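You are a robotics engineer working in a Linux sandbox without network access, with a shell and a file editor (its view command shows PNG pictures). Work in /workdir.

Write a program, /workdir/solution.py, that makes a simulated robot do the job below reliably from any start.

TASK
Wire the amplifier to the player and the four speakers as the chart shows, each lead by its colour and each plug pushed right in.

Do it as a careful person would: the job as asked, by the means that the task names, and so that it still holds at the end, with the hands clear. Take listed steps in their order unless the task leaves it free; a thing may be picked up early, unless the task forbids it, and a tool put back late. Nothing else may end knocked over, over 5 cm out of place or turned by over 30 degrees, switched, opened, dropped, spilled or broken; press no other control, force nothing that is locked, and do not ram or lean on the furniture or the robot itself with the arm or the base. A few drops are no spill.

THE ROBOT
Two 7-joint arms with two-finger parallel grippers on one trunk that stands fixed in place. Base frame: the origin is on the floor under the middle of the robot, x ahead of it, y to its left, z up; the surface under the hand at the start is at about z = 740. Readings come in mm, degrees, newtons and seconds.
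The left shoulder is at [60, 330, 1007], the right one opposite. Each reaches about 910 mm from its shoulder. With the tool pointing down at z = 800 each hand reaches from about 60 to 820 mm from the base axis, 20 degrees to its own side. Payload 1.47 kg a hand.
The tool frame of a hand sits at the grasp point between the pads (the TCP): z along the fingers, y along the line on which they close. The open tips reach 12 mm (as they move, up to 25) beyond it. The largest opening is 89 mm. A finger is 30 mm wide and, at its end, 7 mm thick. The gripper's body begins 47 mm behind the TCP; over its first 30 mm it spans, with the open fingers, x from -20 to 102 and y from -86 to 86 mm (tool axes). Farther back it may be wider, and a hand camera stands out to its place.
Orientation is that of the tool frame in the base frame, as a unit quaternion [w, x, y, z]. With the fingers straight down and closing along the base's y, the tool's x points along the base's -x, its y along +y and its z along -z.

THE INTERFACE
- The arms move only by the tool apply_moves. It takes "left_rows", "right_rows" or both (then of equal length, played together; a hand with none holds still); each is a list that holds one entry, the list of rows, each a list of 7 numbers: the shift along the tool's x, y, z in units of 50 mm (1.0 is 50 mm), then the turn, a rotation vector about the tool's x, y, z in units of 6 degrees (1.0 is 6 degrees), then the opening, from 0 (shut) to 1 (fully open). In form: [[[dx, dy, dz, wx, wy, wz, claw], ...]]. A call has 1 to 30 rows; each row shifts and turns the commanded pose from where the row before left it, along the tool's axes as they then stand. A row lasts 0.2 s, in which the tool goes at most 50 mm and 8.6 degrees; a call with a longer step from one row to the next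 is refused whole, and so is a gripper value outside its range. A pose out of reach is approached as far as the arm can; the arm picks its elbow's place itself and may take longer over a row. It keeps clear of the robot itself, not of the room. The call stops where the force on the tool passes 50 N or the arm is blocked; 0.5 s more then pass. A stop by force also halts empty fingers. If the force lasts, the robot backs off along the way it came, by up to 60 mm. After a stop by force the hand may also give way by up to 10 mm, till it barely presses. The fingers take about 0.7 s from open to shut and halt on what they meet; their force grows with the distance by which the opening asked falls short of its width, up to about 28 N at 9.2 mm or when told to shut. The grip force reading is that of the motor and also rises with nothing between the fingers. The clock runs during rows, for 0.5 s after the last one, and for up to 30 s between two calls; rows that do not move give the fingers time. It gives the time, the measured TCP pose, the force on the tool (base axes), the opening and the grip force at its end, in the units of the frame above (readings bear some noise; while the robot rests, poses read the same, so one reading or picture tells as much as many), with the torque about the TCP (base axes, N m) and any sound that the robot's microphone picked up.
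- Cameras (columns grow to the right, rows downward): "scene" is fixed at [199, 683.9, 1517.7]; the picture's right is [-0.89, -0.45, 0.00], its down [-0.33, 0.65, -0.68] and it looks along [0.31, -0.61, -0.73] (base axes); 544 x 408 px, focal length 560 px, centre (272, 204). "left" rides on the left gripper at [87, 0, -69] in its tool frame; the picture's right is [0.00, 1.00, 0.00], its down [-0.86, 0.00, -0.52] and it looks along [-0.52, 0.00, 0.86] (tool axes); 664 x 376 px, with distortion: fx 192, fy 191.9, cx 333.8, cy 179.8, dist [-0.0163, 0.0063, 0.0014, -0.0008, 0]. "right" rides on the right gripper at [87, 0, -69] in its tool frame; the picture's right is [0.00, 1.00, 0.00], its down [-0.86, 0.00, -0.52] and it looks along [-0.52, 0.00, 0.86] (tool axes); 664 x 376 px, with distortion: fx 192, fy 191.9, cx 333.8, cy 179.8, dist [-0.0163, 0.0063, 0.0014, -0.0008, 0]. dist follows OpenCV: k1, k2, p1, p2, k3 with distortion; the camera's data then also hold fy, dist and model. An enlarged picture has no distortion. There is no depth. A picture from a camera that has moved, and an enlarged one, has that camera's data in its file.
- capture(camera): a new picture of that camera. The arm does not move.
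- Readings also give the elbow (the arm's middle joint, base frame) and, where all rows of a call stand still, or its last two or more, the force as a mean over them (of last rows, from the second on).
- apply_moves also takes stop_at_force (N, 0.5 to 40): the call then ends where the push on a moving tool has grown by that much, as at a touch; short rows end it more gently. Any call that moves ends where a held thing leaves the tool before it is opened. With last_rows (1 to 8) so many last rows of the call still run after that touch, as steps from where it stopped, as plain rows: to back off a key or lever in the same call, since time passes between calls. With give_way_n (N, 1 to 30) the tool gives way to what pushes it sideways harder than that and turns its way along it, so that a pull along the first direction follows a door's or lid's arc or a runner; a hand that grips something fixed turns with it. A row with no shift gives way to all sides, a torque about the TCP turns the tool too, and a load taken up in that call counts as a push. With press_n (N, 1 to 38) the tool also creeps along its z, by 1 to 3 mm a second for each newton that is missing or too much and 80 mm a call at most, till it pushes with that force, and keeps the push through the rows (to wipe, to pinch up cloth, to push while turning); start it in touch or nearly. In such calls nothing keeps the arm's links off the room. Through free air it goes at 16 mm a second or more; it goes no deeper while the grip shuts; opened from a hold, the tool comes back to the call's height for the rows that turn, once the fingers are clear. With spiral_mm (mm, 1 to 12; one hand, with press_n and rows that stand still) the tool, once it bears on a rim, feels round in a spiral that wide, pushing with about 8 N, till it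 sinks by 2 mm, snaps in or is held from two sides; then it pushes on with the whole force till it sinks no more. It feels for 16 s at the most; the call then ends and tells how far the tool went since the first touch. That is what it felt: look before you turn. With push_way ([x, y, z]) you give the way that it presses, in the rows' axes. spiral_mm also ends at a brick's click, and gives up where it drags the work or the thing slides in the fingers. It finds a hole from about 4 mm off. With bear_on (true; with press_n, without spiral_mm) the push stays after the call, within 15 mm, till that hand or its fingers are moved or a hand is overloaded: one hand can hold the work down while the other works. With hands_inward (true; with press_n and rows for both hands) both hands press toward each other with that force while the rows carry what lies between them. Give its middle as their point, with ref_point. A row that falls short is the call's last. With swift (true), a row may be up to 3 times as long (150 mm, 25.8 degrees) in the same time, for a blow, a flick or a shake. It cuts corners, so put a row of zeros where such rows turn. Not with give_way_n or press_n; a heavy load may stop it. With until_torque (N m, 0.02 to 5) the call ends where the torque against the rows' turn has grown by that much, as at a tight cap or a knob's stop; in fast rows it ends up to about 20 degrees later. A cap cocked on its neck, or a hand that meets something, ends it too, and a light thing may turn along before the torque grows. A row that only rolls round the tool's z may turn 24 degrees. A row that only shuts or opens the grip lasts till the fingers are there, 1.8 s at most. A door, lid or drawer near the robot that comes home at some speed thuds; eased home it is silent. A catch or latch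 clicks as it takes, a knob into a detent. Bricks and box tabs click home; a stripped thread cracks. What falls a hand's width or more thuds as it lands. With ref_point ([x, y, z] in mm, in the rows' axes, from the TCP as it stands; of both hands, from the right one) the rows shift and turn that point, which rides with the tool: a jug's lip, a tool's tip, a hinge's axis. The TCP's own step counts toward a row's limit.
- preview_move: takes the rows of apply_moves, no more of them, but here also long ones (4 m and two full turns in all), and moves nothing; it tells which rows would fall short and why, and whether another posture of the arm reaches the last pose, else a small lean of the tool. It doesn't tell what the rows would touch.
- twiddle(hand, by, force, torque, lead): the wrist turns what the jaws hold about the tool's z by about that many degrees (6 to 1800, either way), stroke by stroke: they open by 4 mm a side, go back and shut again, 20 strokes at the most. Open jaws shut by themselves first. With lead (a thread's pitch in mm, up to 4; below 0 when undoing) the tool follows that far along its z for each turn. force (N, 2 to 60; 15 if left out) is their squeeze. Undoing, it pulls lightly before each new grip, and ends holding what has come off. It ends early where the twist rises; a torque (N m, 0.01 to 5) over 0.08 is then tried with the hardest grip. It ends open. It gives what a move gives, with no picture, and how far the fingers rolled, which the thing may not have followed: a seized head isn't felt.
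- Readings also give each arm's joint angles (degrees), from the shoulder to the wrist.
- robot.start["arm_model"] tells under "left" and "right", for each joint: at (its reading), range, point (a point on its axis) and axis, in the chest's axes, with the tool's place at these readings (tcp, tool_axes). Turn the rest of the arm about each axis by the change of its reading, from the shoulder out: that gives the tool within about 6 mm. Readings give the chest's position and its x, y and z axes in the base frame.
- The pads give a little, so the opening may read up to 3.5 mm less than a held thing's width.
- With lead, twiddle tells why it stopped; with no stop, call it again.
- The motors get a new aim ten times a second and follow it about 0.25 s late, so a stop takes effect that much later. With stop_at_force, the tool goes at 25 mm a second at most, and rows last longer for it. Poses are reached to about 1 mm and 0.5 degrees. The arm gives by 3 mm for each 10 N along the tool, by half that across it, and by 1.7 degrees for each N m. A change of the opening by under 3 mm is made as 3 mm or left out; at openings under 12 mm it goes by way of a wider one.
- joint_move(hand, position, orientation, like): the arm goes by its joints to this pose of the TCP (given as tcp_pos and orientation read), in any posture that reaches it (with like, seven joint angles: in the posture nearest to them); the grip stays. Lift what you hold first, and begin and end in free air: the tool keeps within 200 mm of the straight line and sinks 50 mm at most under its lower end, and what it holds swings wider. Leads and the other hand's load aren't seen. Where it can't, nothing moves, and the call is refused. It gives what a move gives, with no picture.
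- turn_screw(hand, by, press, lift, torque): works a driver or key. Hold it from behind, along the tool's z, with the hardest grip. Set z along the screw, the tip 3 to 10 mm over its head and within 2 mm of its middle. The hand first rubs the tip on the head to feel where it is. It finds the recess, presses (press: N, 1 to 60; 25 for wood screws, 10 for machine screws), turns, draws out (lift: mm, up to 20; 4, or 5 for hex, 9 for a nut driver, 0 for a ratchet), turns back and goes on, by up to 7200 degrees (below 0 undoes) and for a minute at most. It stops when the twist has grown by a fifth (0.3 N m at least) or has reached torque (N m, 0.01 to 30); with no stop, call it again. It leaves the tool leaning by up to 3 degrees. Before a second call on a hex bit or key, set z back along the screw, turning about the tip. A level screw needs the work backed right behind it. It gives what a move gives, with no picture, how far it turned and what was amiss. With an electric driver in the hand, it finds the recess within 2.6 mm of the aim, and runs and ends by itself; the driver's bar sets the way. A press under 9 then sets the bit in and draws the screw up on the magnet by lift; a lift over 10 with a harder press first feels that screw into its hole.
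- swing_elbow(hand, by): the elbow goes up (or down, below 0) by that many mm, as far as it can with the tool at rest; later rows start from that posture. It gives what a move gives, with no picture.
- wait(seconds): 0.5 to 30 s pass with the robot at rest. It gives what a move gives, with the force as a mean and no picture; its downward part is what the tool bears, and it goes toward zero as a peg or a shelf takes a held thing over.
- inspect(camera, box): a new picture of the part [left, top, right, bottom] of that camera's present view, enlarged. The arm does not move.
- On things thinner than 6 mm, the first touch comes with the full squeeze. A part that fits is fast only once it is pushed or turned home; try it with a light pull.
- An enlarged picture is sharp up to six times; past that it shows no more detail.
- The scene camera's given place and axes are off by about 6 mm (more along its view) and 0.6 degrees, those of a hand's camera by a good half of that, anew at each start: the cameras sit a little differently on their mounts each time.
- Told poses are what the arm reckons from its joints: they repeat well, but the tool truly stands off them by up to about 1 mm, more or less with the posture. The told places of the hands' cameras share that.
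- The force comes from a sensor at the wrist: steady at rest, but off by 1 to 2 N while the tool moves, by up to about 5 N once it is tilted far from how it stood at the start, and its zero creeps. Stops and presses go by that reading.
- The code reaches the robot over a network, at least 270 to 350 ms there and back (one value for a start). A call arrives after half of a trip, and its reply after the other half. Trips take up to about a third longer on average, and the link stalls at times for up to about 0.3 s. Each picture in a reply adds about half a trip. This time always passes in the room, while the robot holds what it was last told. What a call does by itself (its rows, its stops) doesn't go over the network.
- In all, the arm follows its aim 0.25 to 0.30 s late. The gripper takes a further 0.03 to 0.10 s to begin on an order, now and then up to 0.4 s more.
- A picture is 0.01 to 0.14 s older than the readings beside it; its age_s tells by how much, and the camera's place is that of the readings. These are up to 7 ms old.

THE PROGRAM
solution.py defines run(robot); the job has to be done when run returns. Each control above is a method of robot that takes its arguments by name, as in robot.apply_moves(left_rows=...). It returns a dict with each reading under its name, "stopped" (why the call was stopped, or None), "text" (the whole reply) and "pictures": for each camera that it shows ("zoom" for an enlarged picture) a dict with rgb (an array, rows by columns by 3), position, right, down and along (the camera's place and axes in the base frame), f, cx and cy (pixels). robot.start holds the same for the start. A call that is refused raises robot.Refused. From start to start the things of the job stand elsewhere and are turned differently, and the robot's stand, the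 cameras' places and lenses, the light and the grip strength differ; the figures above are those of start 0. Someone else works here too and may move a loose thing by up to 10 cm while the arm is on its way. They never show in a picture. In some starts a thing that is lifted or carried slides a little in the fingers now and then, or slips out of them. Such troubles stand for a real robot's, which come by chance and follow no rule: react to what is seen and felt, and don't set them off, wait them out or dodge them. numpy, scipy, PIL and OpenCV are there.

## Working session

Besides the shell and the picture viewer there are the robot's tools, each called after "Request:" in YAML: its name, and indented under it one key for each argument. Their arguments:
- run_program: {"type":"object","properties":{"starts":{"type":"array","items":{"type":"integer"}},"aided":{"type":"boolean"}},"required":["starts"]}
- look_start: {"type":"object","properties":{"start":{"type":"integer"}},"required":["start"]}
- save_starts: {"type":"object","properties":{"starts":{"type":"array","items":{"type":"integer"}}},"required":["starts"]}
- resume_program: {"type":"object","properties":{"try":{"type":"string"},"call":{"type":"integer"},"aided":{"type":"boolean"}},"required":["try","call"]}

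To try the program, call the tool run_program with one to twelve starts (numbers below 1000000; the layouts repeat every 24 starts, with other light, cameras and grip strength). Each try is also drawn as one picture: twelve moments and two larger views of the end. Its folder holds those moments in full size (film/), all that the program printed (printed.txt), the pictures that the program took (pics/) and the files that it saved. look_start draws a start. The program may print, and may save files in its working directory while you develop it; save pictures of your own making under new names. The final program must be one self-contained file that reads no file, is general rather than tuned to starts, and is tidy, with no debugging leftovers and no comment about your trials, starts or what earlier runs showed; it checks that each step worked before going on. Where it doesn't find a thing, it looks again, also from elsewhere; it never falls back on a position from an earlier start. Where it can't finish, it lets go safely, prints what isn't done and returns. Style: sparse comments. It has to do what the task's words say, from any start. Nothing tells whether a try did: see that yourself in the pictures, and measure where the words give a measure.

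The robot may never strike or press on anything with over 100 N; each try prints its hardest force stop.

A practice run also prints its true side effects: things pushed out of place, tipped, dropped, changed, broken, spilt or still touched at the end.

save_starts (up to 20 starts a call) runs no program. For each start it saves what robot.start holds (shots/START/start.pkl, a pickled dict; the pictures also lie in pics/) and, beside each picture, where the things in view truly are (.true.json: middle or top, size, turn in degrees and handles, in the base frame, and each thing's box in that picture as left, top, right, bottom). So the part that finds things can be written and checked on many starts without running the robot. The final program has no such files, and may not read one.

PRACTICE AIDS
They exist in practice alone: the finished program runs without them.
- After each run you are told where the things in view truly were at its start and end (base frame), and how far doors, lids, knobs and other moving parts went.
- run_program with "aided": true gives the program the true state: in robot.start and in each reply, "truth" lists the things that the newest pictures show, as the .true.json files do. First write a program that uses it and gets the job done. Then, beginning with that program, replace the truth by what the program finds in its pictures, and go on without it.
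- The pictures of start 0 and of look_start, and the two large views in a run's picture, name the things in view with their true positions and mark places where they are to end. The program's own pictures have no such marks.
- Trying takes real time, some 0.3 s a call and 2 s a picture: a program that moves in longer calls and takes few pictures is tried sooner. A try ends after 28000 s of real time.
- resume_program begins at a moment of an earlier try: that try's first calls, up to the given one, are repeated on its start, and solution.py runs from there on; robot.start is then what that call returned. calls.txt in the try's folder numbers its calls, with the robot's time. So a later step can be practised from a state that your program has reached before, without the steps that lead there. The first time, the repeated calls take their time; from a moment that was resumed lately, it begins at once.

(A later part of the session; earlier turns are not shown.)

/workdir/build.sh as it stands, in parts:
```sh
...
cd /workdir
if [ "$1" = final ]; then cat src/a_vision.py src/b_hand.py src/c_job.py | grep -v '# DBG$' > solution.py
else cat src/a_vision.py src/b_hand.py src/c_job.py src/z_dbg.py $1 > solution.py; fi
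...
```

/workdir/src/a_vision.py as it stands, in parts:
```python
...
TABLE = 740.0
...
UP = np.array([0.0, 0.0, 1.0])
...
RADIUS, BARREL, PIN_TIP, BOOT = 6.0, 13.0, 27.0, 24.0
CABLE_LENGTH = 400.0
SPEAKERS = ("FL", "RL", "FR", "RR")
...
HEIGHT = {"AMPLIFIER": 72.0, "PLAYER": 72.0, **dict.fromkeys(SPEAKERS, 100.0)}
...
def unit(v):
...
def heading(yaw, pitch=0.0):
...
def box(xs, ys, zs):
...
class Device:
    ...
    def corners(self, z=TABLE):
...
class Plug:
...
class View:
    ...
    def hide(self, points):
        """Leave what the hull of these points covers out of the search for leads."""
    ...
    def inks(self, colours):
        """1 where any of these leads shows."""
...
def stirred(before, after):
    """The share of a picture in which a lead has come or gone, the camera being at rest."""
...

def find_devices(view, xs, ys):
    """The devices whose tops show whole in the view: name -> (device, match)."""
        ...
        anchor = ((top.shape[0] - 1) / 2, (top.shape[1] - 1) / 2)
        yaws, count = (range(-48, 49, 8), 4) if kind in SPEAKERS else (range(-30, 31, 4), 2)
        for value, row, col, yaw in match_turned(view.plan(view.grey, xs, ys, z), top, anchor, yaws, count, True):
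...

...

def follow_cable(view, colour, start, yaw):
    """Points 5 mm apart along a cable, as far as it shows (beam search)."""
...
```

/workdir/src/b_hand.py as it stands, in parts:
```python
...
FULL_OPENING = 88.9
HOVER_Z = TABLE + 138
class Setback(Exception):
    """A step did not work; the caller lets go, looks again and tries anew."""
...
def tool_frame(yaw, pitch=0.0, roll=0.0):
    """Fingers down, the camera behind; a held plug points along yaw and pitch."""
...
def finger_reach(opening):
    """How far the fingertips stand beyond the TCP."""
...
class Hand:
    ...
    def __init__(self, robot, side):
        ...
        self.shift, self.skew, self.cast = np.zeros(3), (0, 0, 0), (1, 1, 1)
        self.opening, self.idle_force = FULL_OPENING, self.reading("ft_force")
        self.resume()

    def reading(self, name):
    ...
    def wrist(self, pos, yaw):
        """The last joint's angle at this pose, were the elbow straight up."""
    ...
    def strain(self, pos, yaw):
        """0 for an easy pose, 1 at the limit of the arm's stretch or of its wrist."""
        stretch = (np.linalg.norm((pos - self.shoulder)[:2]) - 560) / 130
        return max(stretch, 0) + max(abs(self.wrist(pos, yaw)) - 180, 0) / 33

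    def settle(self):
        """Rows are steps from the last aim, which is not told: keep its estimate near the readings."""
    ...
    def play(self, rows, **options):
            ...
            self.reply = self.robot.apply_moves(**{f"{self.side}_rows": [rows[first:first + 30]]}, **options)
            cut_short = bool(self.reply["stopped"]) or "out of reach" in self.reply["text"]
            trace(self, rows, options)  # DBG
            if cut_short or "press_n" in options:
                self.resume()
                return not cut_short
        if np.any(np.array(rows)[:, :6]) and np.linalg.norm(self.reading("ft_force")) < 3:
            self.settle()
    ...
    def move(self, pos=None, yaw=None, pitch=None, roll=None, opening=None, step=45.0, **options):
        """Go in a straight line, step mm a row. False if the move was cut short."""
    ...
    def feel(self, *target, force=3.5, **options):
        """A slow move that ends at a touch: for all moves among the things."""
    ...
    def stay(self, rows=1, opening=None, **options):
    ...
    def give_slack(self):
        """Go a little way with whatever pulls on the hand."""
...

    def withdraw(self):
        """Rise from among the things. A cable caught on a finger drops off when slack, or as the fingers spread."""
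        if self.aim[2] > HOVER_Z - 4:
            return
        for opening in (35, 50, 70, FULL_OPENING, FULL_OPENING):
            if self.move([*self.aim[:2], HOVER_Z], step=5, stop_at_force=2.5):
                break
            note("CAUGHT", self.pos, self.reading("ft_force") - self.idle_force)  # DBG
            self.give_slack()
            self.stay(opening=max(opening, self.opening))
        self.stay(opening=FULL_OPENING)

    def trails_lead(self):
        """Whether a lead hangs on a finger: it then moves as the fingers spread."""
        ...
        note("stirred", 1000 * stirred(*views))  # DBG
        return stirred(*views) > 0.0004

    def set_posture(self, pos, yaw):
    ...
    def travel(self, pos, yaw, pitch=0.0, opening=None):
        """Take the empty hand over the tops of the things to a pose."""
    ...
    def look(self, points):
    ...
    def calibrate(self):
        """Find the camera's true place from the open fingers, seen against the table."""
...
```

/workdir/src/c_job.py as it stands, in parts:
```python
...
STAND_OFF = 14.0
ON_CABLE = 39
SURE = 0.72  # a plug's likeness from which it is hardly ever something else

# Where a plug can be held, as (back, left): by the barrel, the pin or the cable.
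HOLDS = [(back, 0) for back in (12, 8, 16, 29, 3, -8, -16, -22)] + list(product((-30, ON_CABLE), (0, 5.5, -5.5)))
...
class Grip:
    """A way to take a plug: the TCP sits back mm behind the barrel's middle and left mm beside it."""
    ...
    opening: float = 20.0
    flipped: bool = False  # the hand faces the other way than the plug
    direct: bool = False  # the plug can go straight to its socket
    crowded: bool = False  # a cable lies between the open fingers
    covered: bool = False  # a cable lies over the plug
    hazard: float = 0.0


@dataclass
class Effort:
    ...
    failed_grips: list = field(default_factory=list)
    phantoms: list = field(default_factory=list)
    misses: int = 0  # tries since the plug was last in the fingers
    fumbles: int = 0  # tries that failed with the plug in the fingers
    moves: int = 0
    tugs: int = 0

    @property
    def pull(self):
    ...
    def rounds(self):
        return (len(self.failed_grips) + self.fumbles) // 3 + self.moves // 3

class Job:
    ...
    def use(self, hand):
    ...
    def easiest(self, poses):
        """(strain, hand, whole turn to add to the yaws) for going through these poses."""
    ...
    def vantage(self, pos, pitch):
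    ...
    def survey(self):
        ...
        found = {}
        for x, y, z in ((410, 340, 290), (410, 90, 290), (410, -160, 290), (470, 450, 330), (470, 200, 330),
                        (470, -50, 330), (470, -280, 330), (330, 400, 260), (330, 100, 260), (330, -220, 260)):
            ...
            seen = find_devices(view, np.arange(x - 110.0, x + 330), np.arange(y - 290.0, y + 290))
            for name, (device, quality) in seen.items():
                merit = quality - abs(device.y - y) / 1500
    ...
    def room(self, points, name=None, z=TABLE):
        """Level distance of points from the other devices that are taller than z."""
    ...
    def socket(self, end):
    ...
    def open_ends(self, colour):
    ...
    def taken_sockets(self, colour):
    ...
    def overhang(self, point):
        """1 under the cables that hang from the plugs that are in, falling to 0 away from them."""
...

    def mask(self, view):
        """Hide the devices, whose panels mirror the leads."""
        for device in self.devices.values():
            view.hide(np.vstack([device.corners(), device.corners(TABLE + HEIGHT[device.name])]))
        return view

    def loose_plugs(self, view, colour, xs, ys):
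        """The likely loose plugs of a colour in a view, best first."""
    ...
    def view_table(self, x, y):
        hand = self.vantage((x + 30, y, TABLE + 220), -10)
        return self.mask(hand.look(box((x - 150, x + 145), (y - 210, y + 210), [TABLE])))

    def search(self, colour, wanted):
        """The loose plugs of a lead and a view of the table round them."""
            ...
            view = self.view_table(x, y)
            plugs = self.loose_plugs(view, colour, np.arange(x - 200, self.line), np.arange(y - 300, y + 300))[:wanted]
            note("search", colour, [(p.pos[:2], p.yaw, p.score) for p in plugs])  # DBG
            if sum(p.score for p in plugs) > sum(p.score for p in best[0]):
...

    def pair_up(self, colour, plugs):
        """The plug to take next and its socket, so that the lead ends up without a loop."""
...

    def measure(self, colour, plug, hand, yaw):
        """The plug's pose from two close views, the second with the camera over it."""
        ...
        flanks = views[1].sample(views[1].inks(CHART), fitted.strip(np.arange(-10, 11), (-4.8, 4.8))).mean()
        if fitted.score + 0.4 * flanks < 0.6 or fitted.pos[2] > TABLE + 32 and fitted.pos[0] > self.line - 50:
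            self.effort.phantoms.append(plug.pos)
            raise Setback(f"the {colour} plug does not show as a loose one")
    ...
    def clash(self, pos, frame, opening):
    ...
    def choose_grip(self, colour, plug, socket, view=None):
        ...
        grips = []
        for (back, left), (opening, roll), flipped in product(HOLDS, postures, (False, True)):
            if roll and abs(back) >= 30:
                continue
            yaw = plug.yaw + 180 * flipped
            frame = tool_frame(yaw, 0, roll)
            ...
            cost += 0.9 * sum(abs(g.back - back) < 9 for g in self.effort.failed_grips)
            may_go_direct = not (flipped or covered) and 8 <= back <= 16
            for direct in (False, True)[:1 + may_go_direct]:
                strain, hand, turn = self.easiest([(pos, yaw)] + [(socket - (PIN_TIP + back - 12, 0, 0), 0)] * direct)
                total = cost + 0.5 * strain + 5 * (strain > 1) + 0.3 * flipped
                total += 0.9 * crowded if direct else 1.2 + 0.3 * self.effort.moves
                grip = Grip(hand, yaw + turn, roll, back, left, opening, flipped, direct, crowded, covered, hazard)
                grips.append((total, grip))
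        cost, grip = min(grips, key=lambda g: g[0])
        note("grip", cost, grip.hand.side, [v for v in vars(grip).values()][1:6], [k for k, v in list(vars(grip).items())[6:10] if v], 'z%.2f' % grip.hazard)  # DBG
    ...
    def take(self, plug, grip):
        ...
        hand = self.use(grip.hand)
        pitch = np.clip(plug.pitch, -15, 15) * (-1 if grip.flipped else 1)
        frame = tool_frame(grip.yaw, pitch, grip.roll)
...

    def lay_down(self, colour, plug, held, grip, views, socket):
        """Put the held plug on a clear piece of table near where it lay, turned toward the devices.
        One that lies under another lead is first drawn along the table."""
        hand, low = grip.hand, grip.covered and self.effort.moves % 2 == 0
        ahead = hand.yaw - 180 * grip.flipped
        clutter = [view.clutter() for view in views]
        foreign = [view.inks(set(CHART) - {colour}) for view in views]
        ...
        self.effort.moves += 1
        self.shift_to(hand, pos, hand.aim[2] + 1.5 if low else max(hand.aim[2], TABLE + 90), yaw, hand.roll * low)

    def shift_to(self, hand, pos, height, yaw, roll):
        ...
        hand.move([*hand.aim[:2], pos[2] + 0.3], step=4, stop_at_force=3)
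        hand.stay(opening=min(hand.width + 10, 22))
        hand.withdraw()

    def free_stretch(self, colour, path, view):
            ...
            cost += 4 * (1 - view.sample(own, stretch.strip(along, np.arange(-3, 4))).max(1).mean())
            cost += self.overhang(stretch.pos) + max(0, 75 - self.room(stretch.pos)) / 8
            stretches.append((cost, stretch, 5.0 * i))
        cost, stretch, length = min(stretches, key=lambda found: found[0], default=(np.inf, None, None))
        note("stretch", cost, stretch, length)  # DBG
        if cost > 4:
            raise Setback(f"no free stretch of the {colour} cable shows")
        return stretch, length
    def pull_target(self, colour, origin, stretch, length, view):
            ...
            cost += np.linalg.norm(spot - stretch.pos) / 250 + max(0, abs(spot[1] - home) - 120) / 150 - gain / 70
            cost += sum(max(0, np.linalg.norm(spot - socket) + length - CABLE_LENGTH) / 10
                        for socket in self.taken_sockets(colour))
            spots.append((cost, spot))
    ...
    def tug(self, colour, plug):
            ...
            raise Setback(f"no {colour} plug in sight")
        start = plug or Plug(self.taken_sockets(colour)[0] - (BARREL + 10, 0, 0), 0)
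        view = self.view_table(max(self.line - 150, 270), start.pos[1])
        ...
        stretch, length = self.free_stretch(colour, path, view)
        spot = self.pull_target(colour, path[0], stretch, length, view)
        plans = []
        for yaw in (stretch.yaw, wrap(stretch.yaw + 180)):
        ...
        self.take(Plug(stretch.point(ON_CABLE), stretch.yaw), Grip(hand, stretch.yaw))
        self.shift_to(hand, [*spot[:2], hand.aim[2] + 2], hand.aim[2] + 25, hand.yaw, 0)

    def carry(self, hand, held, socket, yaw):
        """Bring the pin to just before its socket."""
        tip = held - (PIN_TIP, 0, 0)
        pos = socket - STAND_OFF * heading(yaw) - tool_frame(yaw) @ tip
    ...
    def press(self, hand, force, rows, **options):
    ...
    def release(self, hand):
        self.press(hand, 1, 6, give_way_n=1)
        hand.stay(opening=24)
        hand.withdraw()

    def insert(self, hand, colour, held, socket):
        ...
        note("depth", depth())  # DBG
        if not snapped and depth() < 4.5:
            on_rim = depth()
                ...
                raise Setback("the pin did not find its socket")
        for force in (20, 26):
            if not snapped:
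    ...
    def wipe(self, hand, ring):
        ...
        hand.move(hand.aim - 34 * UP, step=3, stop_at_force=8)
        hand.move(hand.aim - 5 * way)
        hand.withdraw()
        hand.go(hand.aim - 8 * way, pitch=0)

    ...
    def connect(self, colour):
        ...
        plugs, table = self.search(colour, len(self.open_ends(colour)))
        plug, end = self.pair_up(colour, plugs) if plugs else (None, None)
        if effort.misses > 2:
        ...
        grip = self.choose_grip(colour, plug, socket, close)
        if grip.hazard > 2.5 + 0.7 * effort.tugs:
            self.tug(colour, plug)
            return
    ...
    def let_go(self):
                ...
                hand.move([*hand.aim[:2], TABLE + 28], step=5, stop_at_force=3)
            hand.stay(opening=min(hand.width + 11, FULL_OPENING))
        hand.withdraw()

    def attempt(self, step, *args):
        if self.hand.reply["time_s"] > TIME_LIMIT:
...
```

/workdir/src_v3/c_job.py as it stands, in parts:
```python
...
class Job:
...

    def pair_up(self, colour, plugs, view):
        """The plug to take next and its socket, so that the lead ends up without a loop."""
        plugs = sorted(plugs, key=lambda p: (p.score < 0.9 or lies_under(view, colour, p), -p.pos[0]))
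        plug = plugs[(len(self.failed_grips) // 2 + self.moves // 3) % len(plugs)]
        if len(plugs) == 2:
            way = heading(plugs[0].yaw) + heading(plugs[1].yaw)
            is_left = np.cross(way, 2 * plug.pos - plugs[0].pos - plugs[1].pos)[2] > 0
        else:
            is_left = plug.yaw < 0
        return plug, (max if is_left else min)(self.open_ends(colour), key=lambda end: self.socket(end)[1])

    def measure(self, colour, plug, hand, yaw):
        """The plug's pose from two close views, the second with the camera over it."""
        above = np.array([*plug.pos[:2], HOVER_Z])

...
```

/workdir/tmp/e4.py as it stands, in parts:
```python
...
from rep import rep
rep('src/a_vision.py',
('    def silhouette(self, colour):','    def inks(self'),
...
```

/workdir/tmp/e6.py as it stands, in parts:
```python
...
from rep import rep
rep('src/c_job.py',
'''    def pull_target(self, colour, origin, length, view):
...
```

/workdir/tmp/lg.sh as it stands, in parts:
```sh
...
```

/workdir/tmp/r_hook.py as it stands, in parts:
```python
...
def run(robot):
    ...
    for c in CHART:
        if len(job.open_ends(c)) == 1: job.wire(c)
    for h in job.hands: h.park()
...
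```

View /workdir/tmp/m0.png

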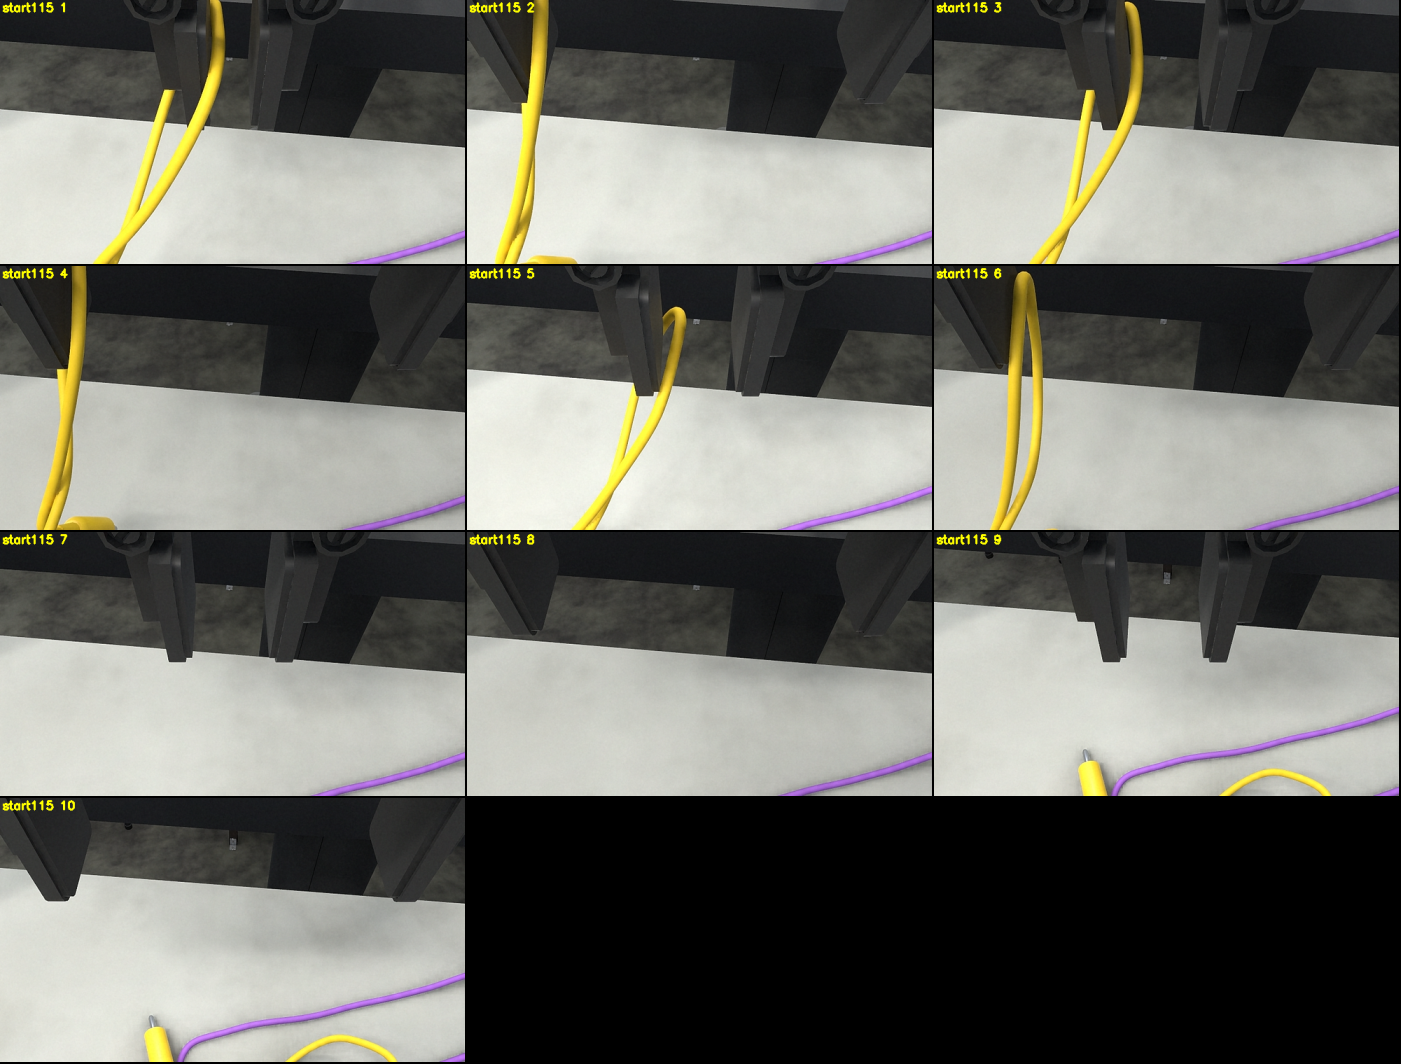

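```bash
cd /workdir && python - <<'E'
import sys; sys.path.insert(0,'tmp')
from rep import rep
rep('src/a_vision.py',
'def find_devices(view, xs, ys):',
'def find_devices(view, xs, ys, askew=48):',
'yaws, count = (range(-48, 49, 8), 4) if kind in SPEAKERS else (range(-30, 31, 4), 2)',
'yaws, count = (range(-askew, askew + 1, 8), 4) if kind in SPEAKERS else (range(-30, 31, 4), 2)',
'''def follow_cable(view, colour, start, yaw):''',
'''def crosses(view, colour, others):
    """Whether a lead meets any of the others."""
    return (maximum_filter(view.inks([colour]), 7) * view.inks(others)).sum() > 15


def follow_cable(view, colour, start, yaw):''')

rep('src/b_hand.py',
'''        self.opening, self.idle_force = FULL_OPENING, self.reading("ft_force")
''',
'''        self.opening, self.idle_force = FULL_OPENING, self.reading("ft_force")
        self.unreached = []
''',
('''        stretch = (np.linalg.norm((pos - self.shoulder)[:2]) - 560) / 130''', '''    def settle(self):'''),
'''        reach = np.linalg.norm((pos - self.shoulder)[:2])
        stretch = max((reach - 560) / 130, min((265 - reach) / 100, 0.6), 0)
        refusals = sum(np.linalg.norm((pos - p)[:2]) < 60 and abs(yaw - a) < 90 for p, a in self.unreached)
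        return stretch + max(abs(self.wrist(pos, yaw)) - 180, 0) / 33 + 0.6 * refusals

''',
'''            cut_short = bool(self.reply["stopped"]) or "out of reach" in self.reply["text"]
            trace(self, rows, options)  # DBG
''',
'''            trace(self, rows, options)  # DBG
            if "out of reach" in self.reply["text"]:
                self.unreached.append((self.aim, self.yaw))
            cut_short = bool(self.reply["stopped"]) or "out of reach" in self.reply["text"]
''',
('''    def withdraw(self):''', '''    def trails_lead(self):'''),
'''    def withdraw(self):
        """Rise from among the things. A cable caught on a finger drops off when slack, or as the fingers spread."""
        if self.aim[2] > HOVER_Z - 4:
            return
        for opening in (35, 50, 70, FULL_OPENING, FULL_OPENING):
            if self.move([*self.aim[:2], HOVER_Z], step=5, stop_at_force=2.5):
                break
            note("CAUGHT", self.pos, self.reading("ft_force") - self.idle_force)  # DBG
            self.give_slack()
            self.stay(opening=max(opening, self.opening))

''',
'''        return stirred(*views) > 0.0004
''',
'''        return stirred(*views) > 0.002

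    def leave(self):
        """Withdraw after letting go, and put back down a lead that comes along."""
        low = self.aim[2]
        self.withdraw()
        for tries in range(5):
            if not self.trails_lead():
                return
            if tries:
                self.give_slack()
                self.stay(opening=36)
                self.move([*self.aim[:2], low + 3], step=5, stop_at_force=2.5)
                self.withdraw()
''')

rep('src/c_job.py',
'''    flipped: bool = False  # the hand faces the other way than the plug
''',
'''    twist: float = 0.0  # the hand's yaw less the plug's
''',
'''    hazard: float = 0.0

''',
'''    hazard: float = 0.0
    low: bool = False  # the plug is to be drawn along the table

''',
'''    phantoms: list = field(default_factory=list)
''',
'''    phantoms: list = field(default_factory=list)
    tugged_at: list = field(default_factory=list)
''',
'''    tugs: int = 0
''',
'''    tugs: int = 0
    pinches: int = 0
''',
'return (len(self.failed_grips) + self.fumbles) // 3 + self.moves // 3',
'return (len(self.failed_grips) + self.fumbles + self.tugs) // 3 + self.moves // 3',
('''        for x, y, z in ((410, 340, 290)''', '''            for name, (device, quality) in seen.items():'''),
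'''        places = [(410, y, 290) for y in (340, 90, -160)] + [(470, y, 330) for y in (450, 200, -50, -280)]
        for x, y, z in places + [(300, y, 280) for y in (430, 150, -130, -400)]:
            hand = self.vantage((x, y, TABLE + z), 22)
            view = hand.look(box((x - 50, x + 290), (y - 170, y + 170), [TABLE + 100]))
            xs, ys = np.arange(x - 110.0, x + 330), np.arange(y - 290.0, y + 290)
            seen = find_devices(view, xs, ys, 48 if x == places[0][0] else 96)
''',
('''    def mask(self, view):''', '''    def loose_plugs('''),
'''    def mask(self, view):
        """Hide the devices, whose panels mirror the leads, except for the foot, against which a plug may lie."""
        for device in self.devices.values():
            view.hide(np.vstack([device.corners(TABLE + 24), device.corners(TABLE + HEIGHT[device.name])]))
        return view

''',
'box((x - 150, x + 145), (y - 210, y + 210), [TABLE])',
'box((x - 150, x + 180), (y - 210, y + 210), [TABLE])',
'''            plugs = self.loose_plugs(view, colour, np.arange(x - 200, self.line), np.arange(y - 300, y + 300))[:wanted]
''',
'''            xs, ys = np.arange(x - 200, self.line + 35), np.arange(y - 300, y + 300)
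            plugs = [p for p in self.loose_plugs(view, colour, xs, ys) if p.pos[0] < self.line + 14][:wanted]
''',
('''    def pair_up(self, colour, plugs):''', '''    def measure('''),
'''    def pair_up(self, colour, plugs, view):
        """The plug to take next and its socket, so that the lead ends up without a loop."""
        way, middle = sum(heading(p.yaw) for p in plugs), np.mean([p.pos for p in plugs], 0)
        pairs = []
        for plug in sorted(plugs, key=lambda p: -p.pos[0]):
            is_left = np.cross(way, plug.pos - middle)[2] > 0 if len(plugs) == 2 else plug.yaw < 0
            pairs.append((plug, (max if is_left else min)(self.open_ends(colour), key=lambda e: self.socket(e)[1])))
        if len(pairs) == 2 and crosses(view, colour, {c for c, _ in self.seated}):
            # A long carry would drag the other plug in under the lead that is crossed.
            pairs.sort(key=lambda pair: max(np.linalg.norm(self.socket(pair[1]) - pair[0].pos), 280))
            note("crosses")  # DBG
        return pairs[self.effort.rounds % len(pairs)]

''',
'''        if fitted.score + 0.4 * flanks < 0.6 or fitted.pos[2] > TABLE + 32 and fitted.pos[0] > self.line - 50:
''',
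'''        in_device = self.room(fitted.pos) < (50 if fitted.pos[2] > TABLE + 32 else 0)
        if fitted.score + 0.4 * flanks < 0.6 or in_device:
''',
'''        for (back, left), (opening, roll), flipped in product(HOLDS, postures, (False, True)):''',
'''        for (back, left), (opening, roll), twist in product(HOLDS, postures, (0, 180)):''',
'yaw = plug.yaw + 180 * flipped', 'yaw = plug.yaw + twist',
'may_go_direct = not (flipped or covered)', 'may_go_direct = not (twist or covered)',
'5 * (strain > 1) + 0.3 * flipped', '5 * (strain > 1) + twist / 600',
'''                grip = Grip(hand, yaw + turn, roll, back, left, opening, flipped, direct, crowded, covered, hazard)
                grips.append((total, grip))
''',
'''                grips.append((total, Grip(hand, yaw + turn, roll, back, left, opening, twist, direct, crowded, covered,
                                          hazard, low=covered and self.effort.moves % 2 == 0)))
''',
'(-1 if grip.flipped else 1)', '(-1 if grip.twist else 1)',
'''    def lay_down(self, colour, plug, held, grip, views, socket):
        """Put the held plug on a clear piece of table near where it lay, turned toward the devices.
        One that lies under another lead is first drawn along the table."""
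        hand, low = grip.hand, grip.covered and self.effort.moves % 2 == 0
        ahead = hand.yaw - 180 * grip.flipped
''',
'''    def pinch_pose(self, plug):
        """Where the open fingers span a plug that lies along a panel from end to end, and their clash there."""
        frame = tool_frame(0, PINCH_LEAN)
        tips = [plug.pos[0] - max(0, 18.5 - self.room(plug.pos)), plug.pos[1], TABLE + 4]
        poses = [tips - finger_reach(PINCH_OPENING) * frame[:, 2] + (0, side, 0) for side in (0, 3, -3, 6, -6)]
        clashes = [max(self.clash(pos, frame, opening) for opening in (PINCH_OPENING, 2 * BARREL)) for pos in poses]
        return poses[np.argmin(clashes)], min(clashes)

    def pinch(self, plug):
        """Take a plug by its two ends, with the hand facing the panel. Gives the hold and the grip."""
        self.effort.pinches += 1
        pos, _ = self.pinch_pose(plug)
        _, hand, yaw = self.easiest([(pos, 0), (pos - (90, 0, 0), 0)])
        self.use(hand).travel([pos[0] - 8, pos[1], HOVER_Z], yaw, PINCH_LEAN, PINCH_OPENING)
        hand.feel(pos + (-8, 0, 24))
        hand.move(pos + 18 * UP, step=2, stop_at_force=3)
        if not hand.move(hand.aim - 18 * UP, step=2, stop_at_force=2.5):
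            hand.move(hand.pos + 0.5 * UP)
        hand.stay(opening=0)
        note("pinch", hand.pos - pos, hand.width)  # DBG
        if not 2 < hand.width < PINCH_OPENING - 3:
            raise Setback(f"the fingers closed to {hand.width:.1f} mm")
        return (plug.pos - hand.pos) @ hand.frame * (1, 0, 1), Grip(hand, yaw, twist=yaw - plug.yaw, low=True)

    def lay_down(self, colour, plug, held, grip, views, socket):
        """Put the held plug on a clear piece of table near where it lay, turned toward the devices if it is lifted."""
        hand, low = grip.hand, grip.low
        ahead = hand.yaw - grip.twist
''',
'''        self.shift_to(hand, pos, hand.aim[2] + 1.5 if low else max(hand.aim[2], TABLE + 90), yaw, hand.roll * low)
''',
'''        height = max(hand.aim[2], pos[2]) + 1.5 if low else max(hand.aim[2], TABLE + 90)
        self.shift_to(hand, pos, height, yaw, hand.roll * low)
        hand.leave()
''',
'''        hand.stay(opening=min(hand.width + 10, 22))
        hand.withdraw()
''',
'''        hand.stay(opening=max(hand.width + 10, 20))
''',
'''            cost += self.overhang(stretch.pos) + max(0, 75 - self.room(stretch.pos)) / 8
''',
'''            cost += self.overhang(stretch.pos) + max(0, 75 - self.room(stretch.pos)) / 30
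            cost += min(self.clash(stretch.pos + 22 * UP, tool_frame(stretch.yaw + turn), 20) for turn in (0, 180))
            cost += 0.8 * sum(np.linalg.norm(stretch.pos - p) < 30 for p in self.effort.tugged_at)
''',
'''        if cost > 4:
''',
'''        if cost > 4 + 0.5 * self.effort.tugs:
''',
'''            cost += sum(max(0, np.linalg.norm(spot - socket) + length - CABLE_LENGTH) / 10
''',
'''            cost += sum(max(0, np.linalg.norm(spot - socket) + length + 25 - CABLE_LENGTH) / 10
''',
'start = plug or Plug(self.taken_sockets(colour)[0] - (BARREL + 10, 0, 0), 0)',
'start = plug or Plug(self.taken_sockets(colour)[0] - (BARREL - 2, 0, 0), 0)',
'''        spot = self.pull_target(colour, path[0], stretch, length, view)
''',
'''        self.effort.tugged_at.append(stretch.pos)
        spot = self.pull_target(colour, path[0], stretch, length, view)
''',
'''        self.shift_to(hand, [*spot[:2], hand.aim[2] + 2], hand.aim[2] + 25, hand.yaw, 0)
''',
'''        self.shift_to(hand, [*spot[:2], hand.aim[2] + 2], hand.aim[2] + 25, hand.yaw, 0)
        # The pull has bent the cable round a finger: back out of that bight.
        hand.move(hand.aim + 16 * unit((stretch.pos - spot) * (1, 1, 0)), step=4, stop_at_force=3)
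        hand.leave()
''',
'''        hand.stay(opening=24)
        hand.withdraw()
''',
'''        hand.stay(opening=24)
        hand.leave()
''',
('''        if not snapped and depth() < 4.5:''', '''        for force in (20, 26):'''),
'''        least = -np.inf
        if not snapped and depth() < 4.5:
            least = min(depth() + 2, 3)
            hand.move(hand.aim - 8 * way)
            snapped = self.press(hand, 12, 5, spiral_mm=5)
            note("spiral", depth())  # DBG
        # Past the pin's length, the plug has tipped over in the fingers.
        if not snapped and not least < depth() < 18:
            hand.feel(hand.aim - (depth() + 20) * way, force=12)
            raise Setback("the pin did not find its socket")
''',
'plug, end = self.pair_up(colour, plugs) if plugs', 'plug, end = self.pair_up(colour, plugs, table) if plugs',
'''        if grip.hazard > 2.5 + 0.7 * effort.tugs:
''',
'''        cramped = self.room(plug.pos) < 55 and (grip.hazard > 2 or len(effort.failed_grips) > 1)
        if cramped and effort.pinches < 2 + effort.tugs and self.pinch_pose(plug)[1] < 2:
            self.lay_down(colour, plug, *self.pinch(plug), (table, close), socket)
            effort.misses = 0
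            return
        if grip.hazard > 2.5 + 0.7 * effort.tugs:
''',
'''            hand.stay(opening=min(hand.width + 11, FULL_OPENING))
        hand.withdraw()
''',
'''            hand.stay(opening=min(hand.width + 11, FULL_OPENING))
        if hand.aim[2] < HOVER_Z - 4:
            hand.leave()
''',
'''ON_CABLE = 39
''',
'''ON_CABLE = 39
PINCH_OPENING, PINCH_LEAN = 42.0, 12.0
''')
E
grep -n "withdraw\|FULL_OPENING" src/b_hand.py src/c_job.py | cut -c1-160
```

```text
src/b_hand.py:5:FULL_OPENING = 88.9
src/b_hand.py:48:        self.opening, self.idle_force = FULL_OPENING, self.reading("ft_force")
src/b_hand.py:123:            rows.append(np.r_[frame.T @ shift / 50, spin / 6, self.opening / FULL_OPENING].tolist())
src/b_hand.py:138:        return self.play([[0.0] * 6 + [self.opening / FULL_OPENING]] * rows, **options)
src/b_hand.py:145:    def withdraw(self):
src/b_hand.py:149:        for opening in (35, 50, 70, FULL_OPENING, FULL_OPENING):
src/b_hand.py:159:        for opening in (24, FULL_OPENING):
src/b_hand.py:173:        self.withdraw()
src/b_hand.py:181:                self.withdraw()
src/b_hand.py:207:        self.withdraw()
src/b_hand.py:225:            self.withdraw()
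src/b_hand.py:248:            self.travel(pos, self.forward_yaw(pos), -26, FULL_OPENING)
src/c_job.py:87:        self.use(hand).travel(pos, hand.forward_yaw(pos), pitch, FULL_OPENING)
src/c_job.py:174:        self.use(hand).travel([*poses[0][0][:2], HOVER_Z], poses[0][1], 0, FULL_OPENING)
src/c_job.py:181:        hand.stay(opening=min(hand.width + 12, FULL_OPENING))
src/c_job.py:182:        hand.withdraw()
src/c_job.py:188:        opening = min(WIDTH[name] - 26, FULL_OPENING)
src/c_job.py:203:        hand.withdraw()
src/c_job.py:651:        hand.withdraw()
src/c_job.py:763:            hand.stay(opening=min(hand.width + 11, FULL_OPENING))
```

```bash
cd /workdir && python - <<'E'
import sys; sys.path.insert(0,'tmp')
from rep import rep
rep('src/c_job.py','* way, force=12)','* way, force=14)',
'''        hand.move(hand.aim - 5 * way)
        hand.withdraw()
''','''        hand.move(hand.aim - 5 * way)
        hand.leave()
''')
E
sed "s/if len(job.open_ends(c)) == 1: job.wire(c)/if len(job.open_ends(c)) == 1 or c == 'red': job.wire(c)/" tmp/r_hook.py > tmp/r2_hook.py; ./build.sh tmp/r2_hook.py; awk '$2>238 && $2<246' runs/027_start108/calls.txt;  awk '$2>1260 && $2<1272' runs/027_start110/calls.txt
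```

```text
1636 solution.py
110 238.8 s apply_moves
111 239.1 s inspect
112 241.5 s apply_moves
113 241.8 s inspect
114 242.4 s inspect
115 244.5 s apply_moves
116 244.8 s inspect
560 1260.6 s apply_moves
561 1261.0 s inspect
562 1262.6 s apply_moves
563 1268.0 s joint_move
564 1269.6 s apply_moves
565 1270.0 s inspect
566 1270.8 s inspect
```

Request:
resume_program:
  try: "027_start108"
  call: 112

```text
start 108: the program ran to its end; ended at 623 s after 199 calls; force stops 0; side effects: none; picture: runs/030_start108/film.png
truly, at the start (base frame, mm): white audio lead middle [322.0, 318.0, 743.0]; white jack plug middle [354.0, 224.0, 746.0], turned -171.0 degrees; white jack plug middle [318.0, 219.0, 746.0], turned -171.0 degrees; red audio lead middle [447.0, 39.0, 743.0]; red jack plug middle [457.0, 139.0, 746.0], turned 6.0 degrees; red jack plug middle [422.0, 135.0, 746.0], turned -174.0 degrees; green audio lead middle [261.0, 423.0, 743.0]; green jack plug middle [284.0, 327.0, 746.0], turned -177.0 degrees; green jack plug middle [248.0, 325.0, 746.0], turned -177.0 degrees; blue audio lead middle [402.0, 435.0, 743.0]; blue jack plug middle [422.0, 338.0, 746.0], turned -177.0 degrees; blue jack plug middle [386.0, 337.0, 746.0], turned -177.0 degrees; yellow audio lead middle [243.0, 98.0, 742.0]; yellow jack plug middle [276.0, 205.0, 746.0], turned 168.0 degrees; yellow jack plug middle [240.0, 210.0, 746.0], turned 173.0 degrees; purple audio lead middle [318.0, 18.0, 742.0]
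truly, at the end (base frame, mm): white audio lead middle [322.0, 318.0, 743.0]; white jack plug middle [354.0, 224.0, 746.0], turned -171.0 degrees; white jack plug middle [318.0, 219.0, 746.0], turned -171.0 degrees; red audio lead middle [396.0, 109.0, 767.0]; red jack plug middle [474.0, 6.0, 785.0], turned -88.0 degrees; red jack plug middle [474.0, 215.0, 785.0], turned -89.0 degrees; green audio lead middle [261.0, 423.0, 743.0]; green jack plug middle [284.0, 327.0, 746.0], turned -177.0 degrees; green jack plug middle [248.0, 325.0, 746.0], turned -177.0 degrees; blue audio lead middle [385.0, 365.0, 766.0]; blue jack plug middle [473.0, 429.0, 785.0], turned -130.0 degrees; blue jack plug middle [474.0, 299.0, 785.0], turned -91.0 degrees; yellow audio lead middle [243.0, 98.0, 742.0]; yellow jack plug middle [276.0, 205.0, 746.0], turned 172.0 degrees; yellow jack plug middle [240.0, 210.0, 746.0], turned 173.0 degrees; purple audio lead middle [319.0, 17.0, 742.0]
```

```bash
cd /workdir; python tmp/sm.py '030_*' -f | cut -c1-260; grep -h "stirred\|pinch" runs/030_start108/log.txt | tr '\n' ' '
```

```text
== 030_start108
   cal0.61 cal0.45 R(F,0.00) R(F,0.20) R(F,None) R(F,None) R(F,None) R(F,None) R(F,None) R(F,None) R(F,None) R(F,None) R(F,None) R(F,None)
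  [366] red S v21 ((458.4,138.5,747.1),95.0,-5.5,0.72) g8.2 l (95.6,-14,12,0,18) (direct) z6.97 !!the fingers closed to 0.0 mm(v21) R(F,None) R(F,None)
  [417] red S v33 ((461.3,130.4,747.2),97.8,-5.4,0.72) g8.9 l (99.4,-14,8,0,18) (direct) z7.58 !!the fingers closed to 0.0 mm(v33) <CAUGHT(457.5,131.7,776.5)(0.00,-0.20,-0.10)> R(F,None) R(F,None)
  [468] red S TUG1.70/190.0 pull(-0.17,(230.9,-45.9,742.0))
  [515] red S v52 ((376.9,17.1,747.2),34.9,-6.2,0.73) g0.07 l (36.0,0,8,0,23) (direct) z0.00 h20.5/12.2 s-0.40 d10.5 d14.4 R(T,0.20)
  [565] red S v62 ((317.0,77.5,748.3),95.1,-8.7,0.84) g0.50 l (95.3,0,16,0,23) (direct) z0.43 h19.9/12.2 s-0.00 d9.6 d15.2 R(T,0.20) END [622] 4
   attempts 5 lay 0
[393] pinch (1.30,0.71,8.0) 0.00 [402] stirred 0.47 [443] pinch (1.84,0.46,8.5) 0.00 [455] stirred 1.15 [507] stirred 0.00 [559] stirred 1.25 [618] stirred 0.00 
```

```bash
cd /workdir && tmp/lg.sh 030_start108 380 404 210; tmp/lg.sh 030_start108 436 452 210; grep -n "stirred" -B3 runs/030_start108/log.txt | grep view | tr '\n' ' '; python tmp/vw.py 030_start108 21 22 23 34 35 55
```

```text
    l t382 n14 yaw0/12/0 at(444.7,138.6,878.1) F(0.20,-0.40,0.10) T(0.03,0.04,0.03) w41.4  
    l t386 n18 yaw0/12/0 at(444.7,138.6,791.6) F(0.30,-0.30,0.50) T(0.02,0.08,0.03) w41.4 {saf: 3.5} 
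    l t388 n6 yaw0/12/0 at(452.5,138.3,785.2) F(0.30,-0.30,0.30) T(0.02,0.07,0.04) w41.4 {saf: 3} 
    l t391 n9 yaw0/12/0 at(453.5,138.2,771.8) F(0.30,-0.50,0.60) T(0.05,0.06,0.04) w41.4 {saf: 2.5} ["stopped in row 9 (left hand): FORCE
    l t392 n1 yaw0/12/0 at(453.0,138.9,772.0) F(0.20,-0.50,0.00) T(0.02,0.03,0.04) w41.4  
    l t394 n1 yaw0/12/0 at(454.7,139.8,775.2) F(0.90,2.30,7.6) T(0.08,-0.01,0.06) w0.0  
[393] pinch (1.30,0.71,8.0) 0.00
!! Setback: the fingers closed to 0.0 mm
    l t395 n1 yaw0/12/0 at(454.8,139.8,776.1) F(0.40,0.30,2.80) T(0.03,0.03,0.04) w10.6  
    l t401 n22 yaw0/12/0 at(453.1,138.4,877.4) F(0.20,-0.30,0.10) T(0.02,0.05,0.03) w10.6 {saf: 2.5} 
    view 22
    l t403 n1 yaw0/12/0 at(453.1,138.4,877.5) F(0.20,-0.40,0.10) T(0.03,0.05,0.04) w88.5  
    view 23
[402] stirred 0.47
    l t436 n18 yaw0/12/0 at(448.1,129.9,791.2) F(0.10,-0.40,-0.10) T(0.03,0.03,0.04) w41.4 {saf: 3.5} 
    l t438 n6 yaw0/12/0 at(456.3,131.3,785.0) F(0.10,-0.40,0.00) T(0.03,0.02,0.03) w41.4 {saf: 3} 
    l t441 n9 yaw0/12/0 at(457.5,131.2,772.1) F(-0.10,-0.10,0.90) T(0.01,0.00,0.03) w42.2 {saf: 2.5} ["stopped in row 9 (left hand): FORCE
    l t442 n1 yaw0/12/-0 at(456.4,130.9,772.1) F(0.10,-0.20,0.20) T(0.01,0.03,0.03) w42.2  
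    l t443 n1 yaw0/12/-0 at(458.1,131.6,775.7) F(0.80,2.00,7.6) T(0.10,-0.01,0.06) w0.0  
[443] pinch (1.84,0.46,8.5) 0.00
!! Setback: the fingers closed to 0.0 mm
    l t445 n1 yaw0/12/-0 at(457.9,131.5,776.6) F(0.10,-0.30,3.2) T(0.04,0.02,0.04) w10.6  
    l t446 n22 yaw0/12/-0 at(457.5,131.7,776.5) F(0.20,-0.60,-0.10) T(0.06,0.03,0.05) w10.6 {saf: 2.5} ["stopped in row 1 (left hand): FORCE
[446] CAUGHT (457.5,131.7,776.5) (0.00,-0.20,-0.10)
    l t447 n1 yaw0/12/-0 at(458.0,127.1,776.4) F(0.00,0.60,3.3) T(0.03,0.00,0.02) w10.6 {saf: 4} 
    l t448 n1 yaw0/12/-0 at(457.2,127.0,774.8) F(0.20,-0.20,-0.10) T(0.01,0.05,0.03) w35.0  
112-    view 22 114-    view 23 169-    view 34 171-    view 35 220-    view 45 222-    view 46 264-    view 54 266-    view 55 312-    view 64 314-    view 65 
```

View /workdir/tmp/m0.png

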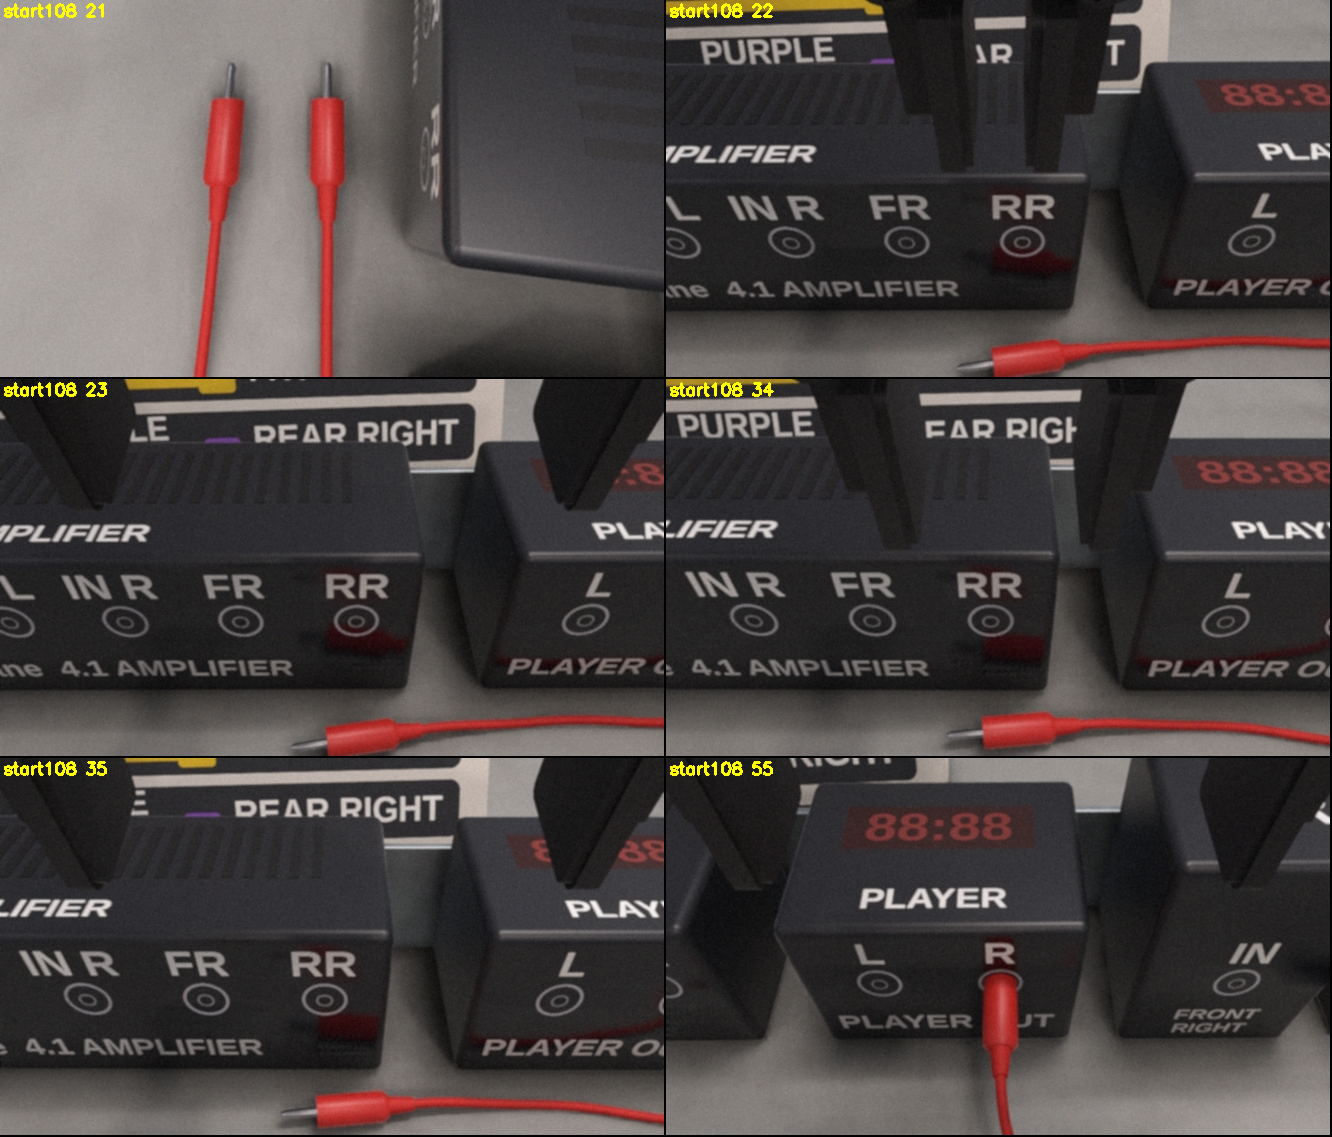

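```bash
cd /workdir && python - <<'E'
import sys; sys.path.insert(0,'tmp')
from rep import rep
rep('src/c_job.py',
('    def pinch_pose(self, plug):','    def lay_down('),
'''    def rolling_pose(self, plug):
        """Where two fingertips can bear on a plug that lies along a panel, and their clash there."""
        frame = tool_frame(0, ROLL_LEAN)
        tips = np.array([plug.pos[0] + min(self.room(plug.pos) - 18.5, 10), plug.pos[1], TABLE + 3])
        poses = [(tips - finger_reach(opening) * frame[:, 2] + (0, side, 0), opening)
                 for opening, side in ((36, 0), (36, 4), (36, -4), (20, 0), (2, 0), (2, 8), (2, -8), (2, 16), (2, -16))]
        clashes = [round(self.clash(pos, frame, opening)) for pos, opening in poses]
        return *poses[np.argmin(clashes)], min(clashes)

    def roll_out(self, plug):
        """Roll a plug that lies too close to a panel to be gripped away from it, under the fingertips."""
        self.effort.rolls += 1
        pos, opening, _ = self.rolling_pose(plug)
        _, hand, yaw = self.easiest([(pos, 0), (pos - (60, 0, 0), 0)])
        self.use(hand).travel([pos[0] - 8, pos[1], HOVER_Z], yaw, ROLL_LEAN, opening)
        hand.feel(pos + (-8, 0, 24))
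        hand.move(pos + 18 * UP, step=2, stop_at_force=3)
        hand.move(hand.aim - 18 * UP, step=2, stop_at_force=2.5)
        hand.stay(4, press_n=4)
        hand.move(hand.aim - (60, 0, 0), step=3, press_n=4, stop_at_force=9)
        hand.move(hand.aim + (4, 0, 4))
        hand.leave()

''',
'PINCH_OPENING, PINCH_LEAN = 42.0, 12.0','ROLL_LEAN = 10.0',
'pinches: int = 0','rolls: int = 0',
'''        if cramped and effort.pinches < 2 + effort.tugs and self.pinch_pose(plug)[1] < 2:
            self.lay_down(colour, plug, *self.pinch(plug), (table, close), socket)
''','''        if cramped and effort.rolls < 3 + effort.tugs and self.rolling_pose(plug)[2] < 2:
            self.roll_out(plug)
''')
rep('src/b_hand.py','> 0.002','> 0.004')
E
cat > tmp/k_hook.py <<'E'

class _R:
    def __init__(self, robot):
        self.r = robot
        pics = {k: robot.capture(camera=k)['pictures'][k] for k in ('left', 'right')}
        self.start = dict(robot.wait(seconds=0.5), pictures=pics, arm_model={'left': {'point': [[60.0, 330.0, 0.0]]}, 'right': {'point': [[60.0, -330.0, 0.0]]}})
    def __getattr__(self, k): return getattr(self.r, k)
def run(robot):
    job = Job(_R(robot))
    job.hands[0].calibrate()
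    job.devices = {'AMPLIFIER': Device('AMPLIFIER', 486.5, 236, 0), 'PLAYER': Device('PLAYER', 486.5, 24, 0)}
    job.backed_at = {'AMPLIFIER': 486.5}
    job.roll_out(Plug(np.array([458.4, 138.5, 747]), 95))
    note(job.search('red', 2)[0])
E
./build.sh tmp/k_hook.py
```

```text
1628 solution.py
```

Request:
resume_program:
  try: "027_start108"
  call: 112

```text
start 108: the program ran to its end; ended at 281 s after 20 calls; force stops 0; side effects: none; picture: runs/031_start108/film.png
truly, at the start (base frame, mm): white audio lead middle [322.0, 318.0, 743.0]; white jack plug middle [354.0, 224.0, 746.0], turned -171.0 degrees; white jack plug middle [318.0, 219.0, 746.0], turned -171.0 degrees; red audio lead middle [447.0, 39.0, 743.0]; red jack plug middle [457.0, 139.0, 746.0], turned 6.0 degrees; red jack plug middle [422.0, 135.0, 746.0], turned -174.0 degrees; green audio lead middle [261.0, 423.0, 743.0]; green jack plug middle [284.0, 327.0, 746.0], turned -177.0 degrees; green jack plug middle [248.0, 325.0, 746.0], turned -177.0 degrees; blue audio lead middle [402.0, 435.0, 743.0]; blue jack plug middle [422.0, 338.0, 746.0], turned -177.0 degrees; blue jack plug middle [386.0, 337.0, 746.0], turned -177.0 degrees; yellow audio lead middle [243.0, 98.0, 742.0]; yellow jack plug middle [276.0, 205.0, 746.0], turned 168.0 degrees; yellow jack plug middle [240.0, 210.0, 746.0], turned 173.0 degrees; purple audio lead middle [318.0, 18.0, 742.0]
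truly, at the end (base frame, mm): white audio lead middle [322.0, 318.0, 743.0]; white jack plug middle [354.0, 224.0, 746.0], turned -171.0 degrees; white jack plug middle [318.0, 219.0, 746.0], turned -171.0 degrees; red audio lead middle [430.0, 42.0, 752.0]; red jack plug middle [421.0, 139.0, 746.0], turned 180.0 degrees; red jack plug middle [385.0, 126.0, 746.0], turned -142.0 degrees; green audio lead middle [261.0, 423.0, 743.0]; green jack plug middle [284.0, 327.0, 746.0], turned -177.0 degrees; green jack plug middle [248.0, 325.0, 746.0], turned -177.0 degrees; blue audio lead middle [385.0, 365.0, 766.0]; blue jack plug middle [473.0, 429.0, 785.0], turned -130.0 degrees; blue jack plug middle [474.0, 299.0, 785.0], turned -91.0 degrees; yellow audio lead middle [243.0, 98.0, 742.0]; yellow jack plug middle [276.0, 205.0, 746.0], turned 168.0 degrees; yellow jack plug middle [240.0, 210.0, 746.0], turned 173.0 degrees; purple audio lead middle [318.0, 18.0, 742.0]
```

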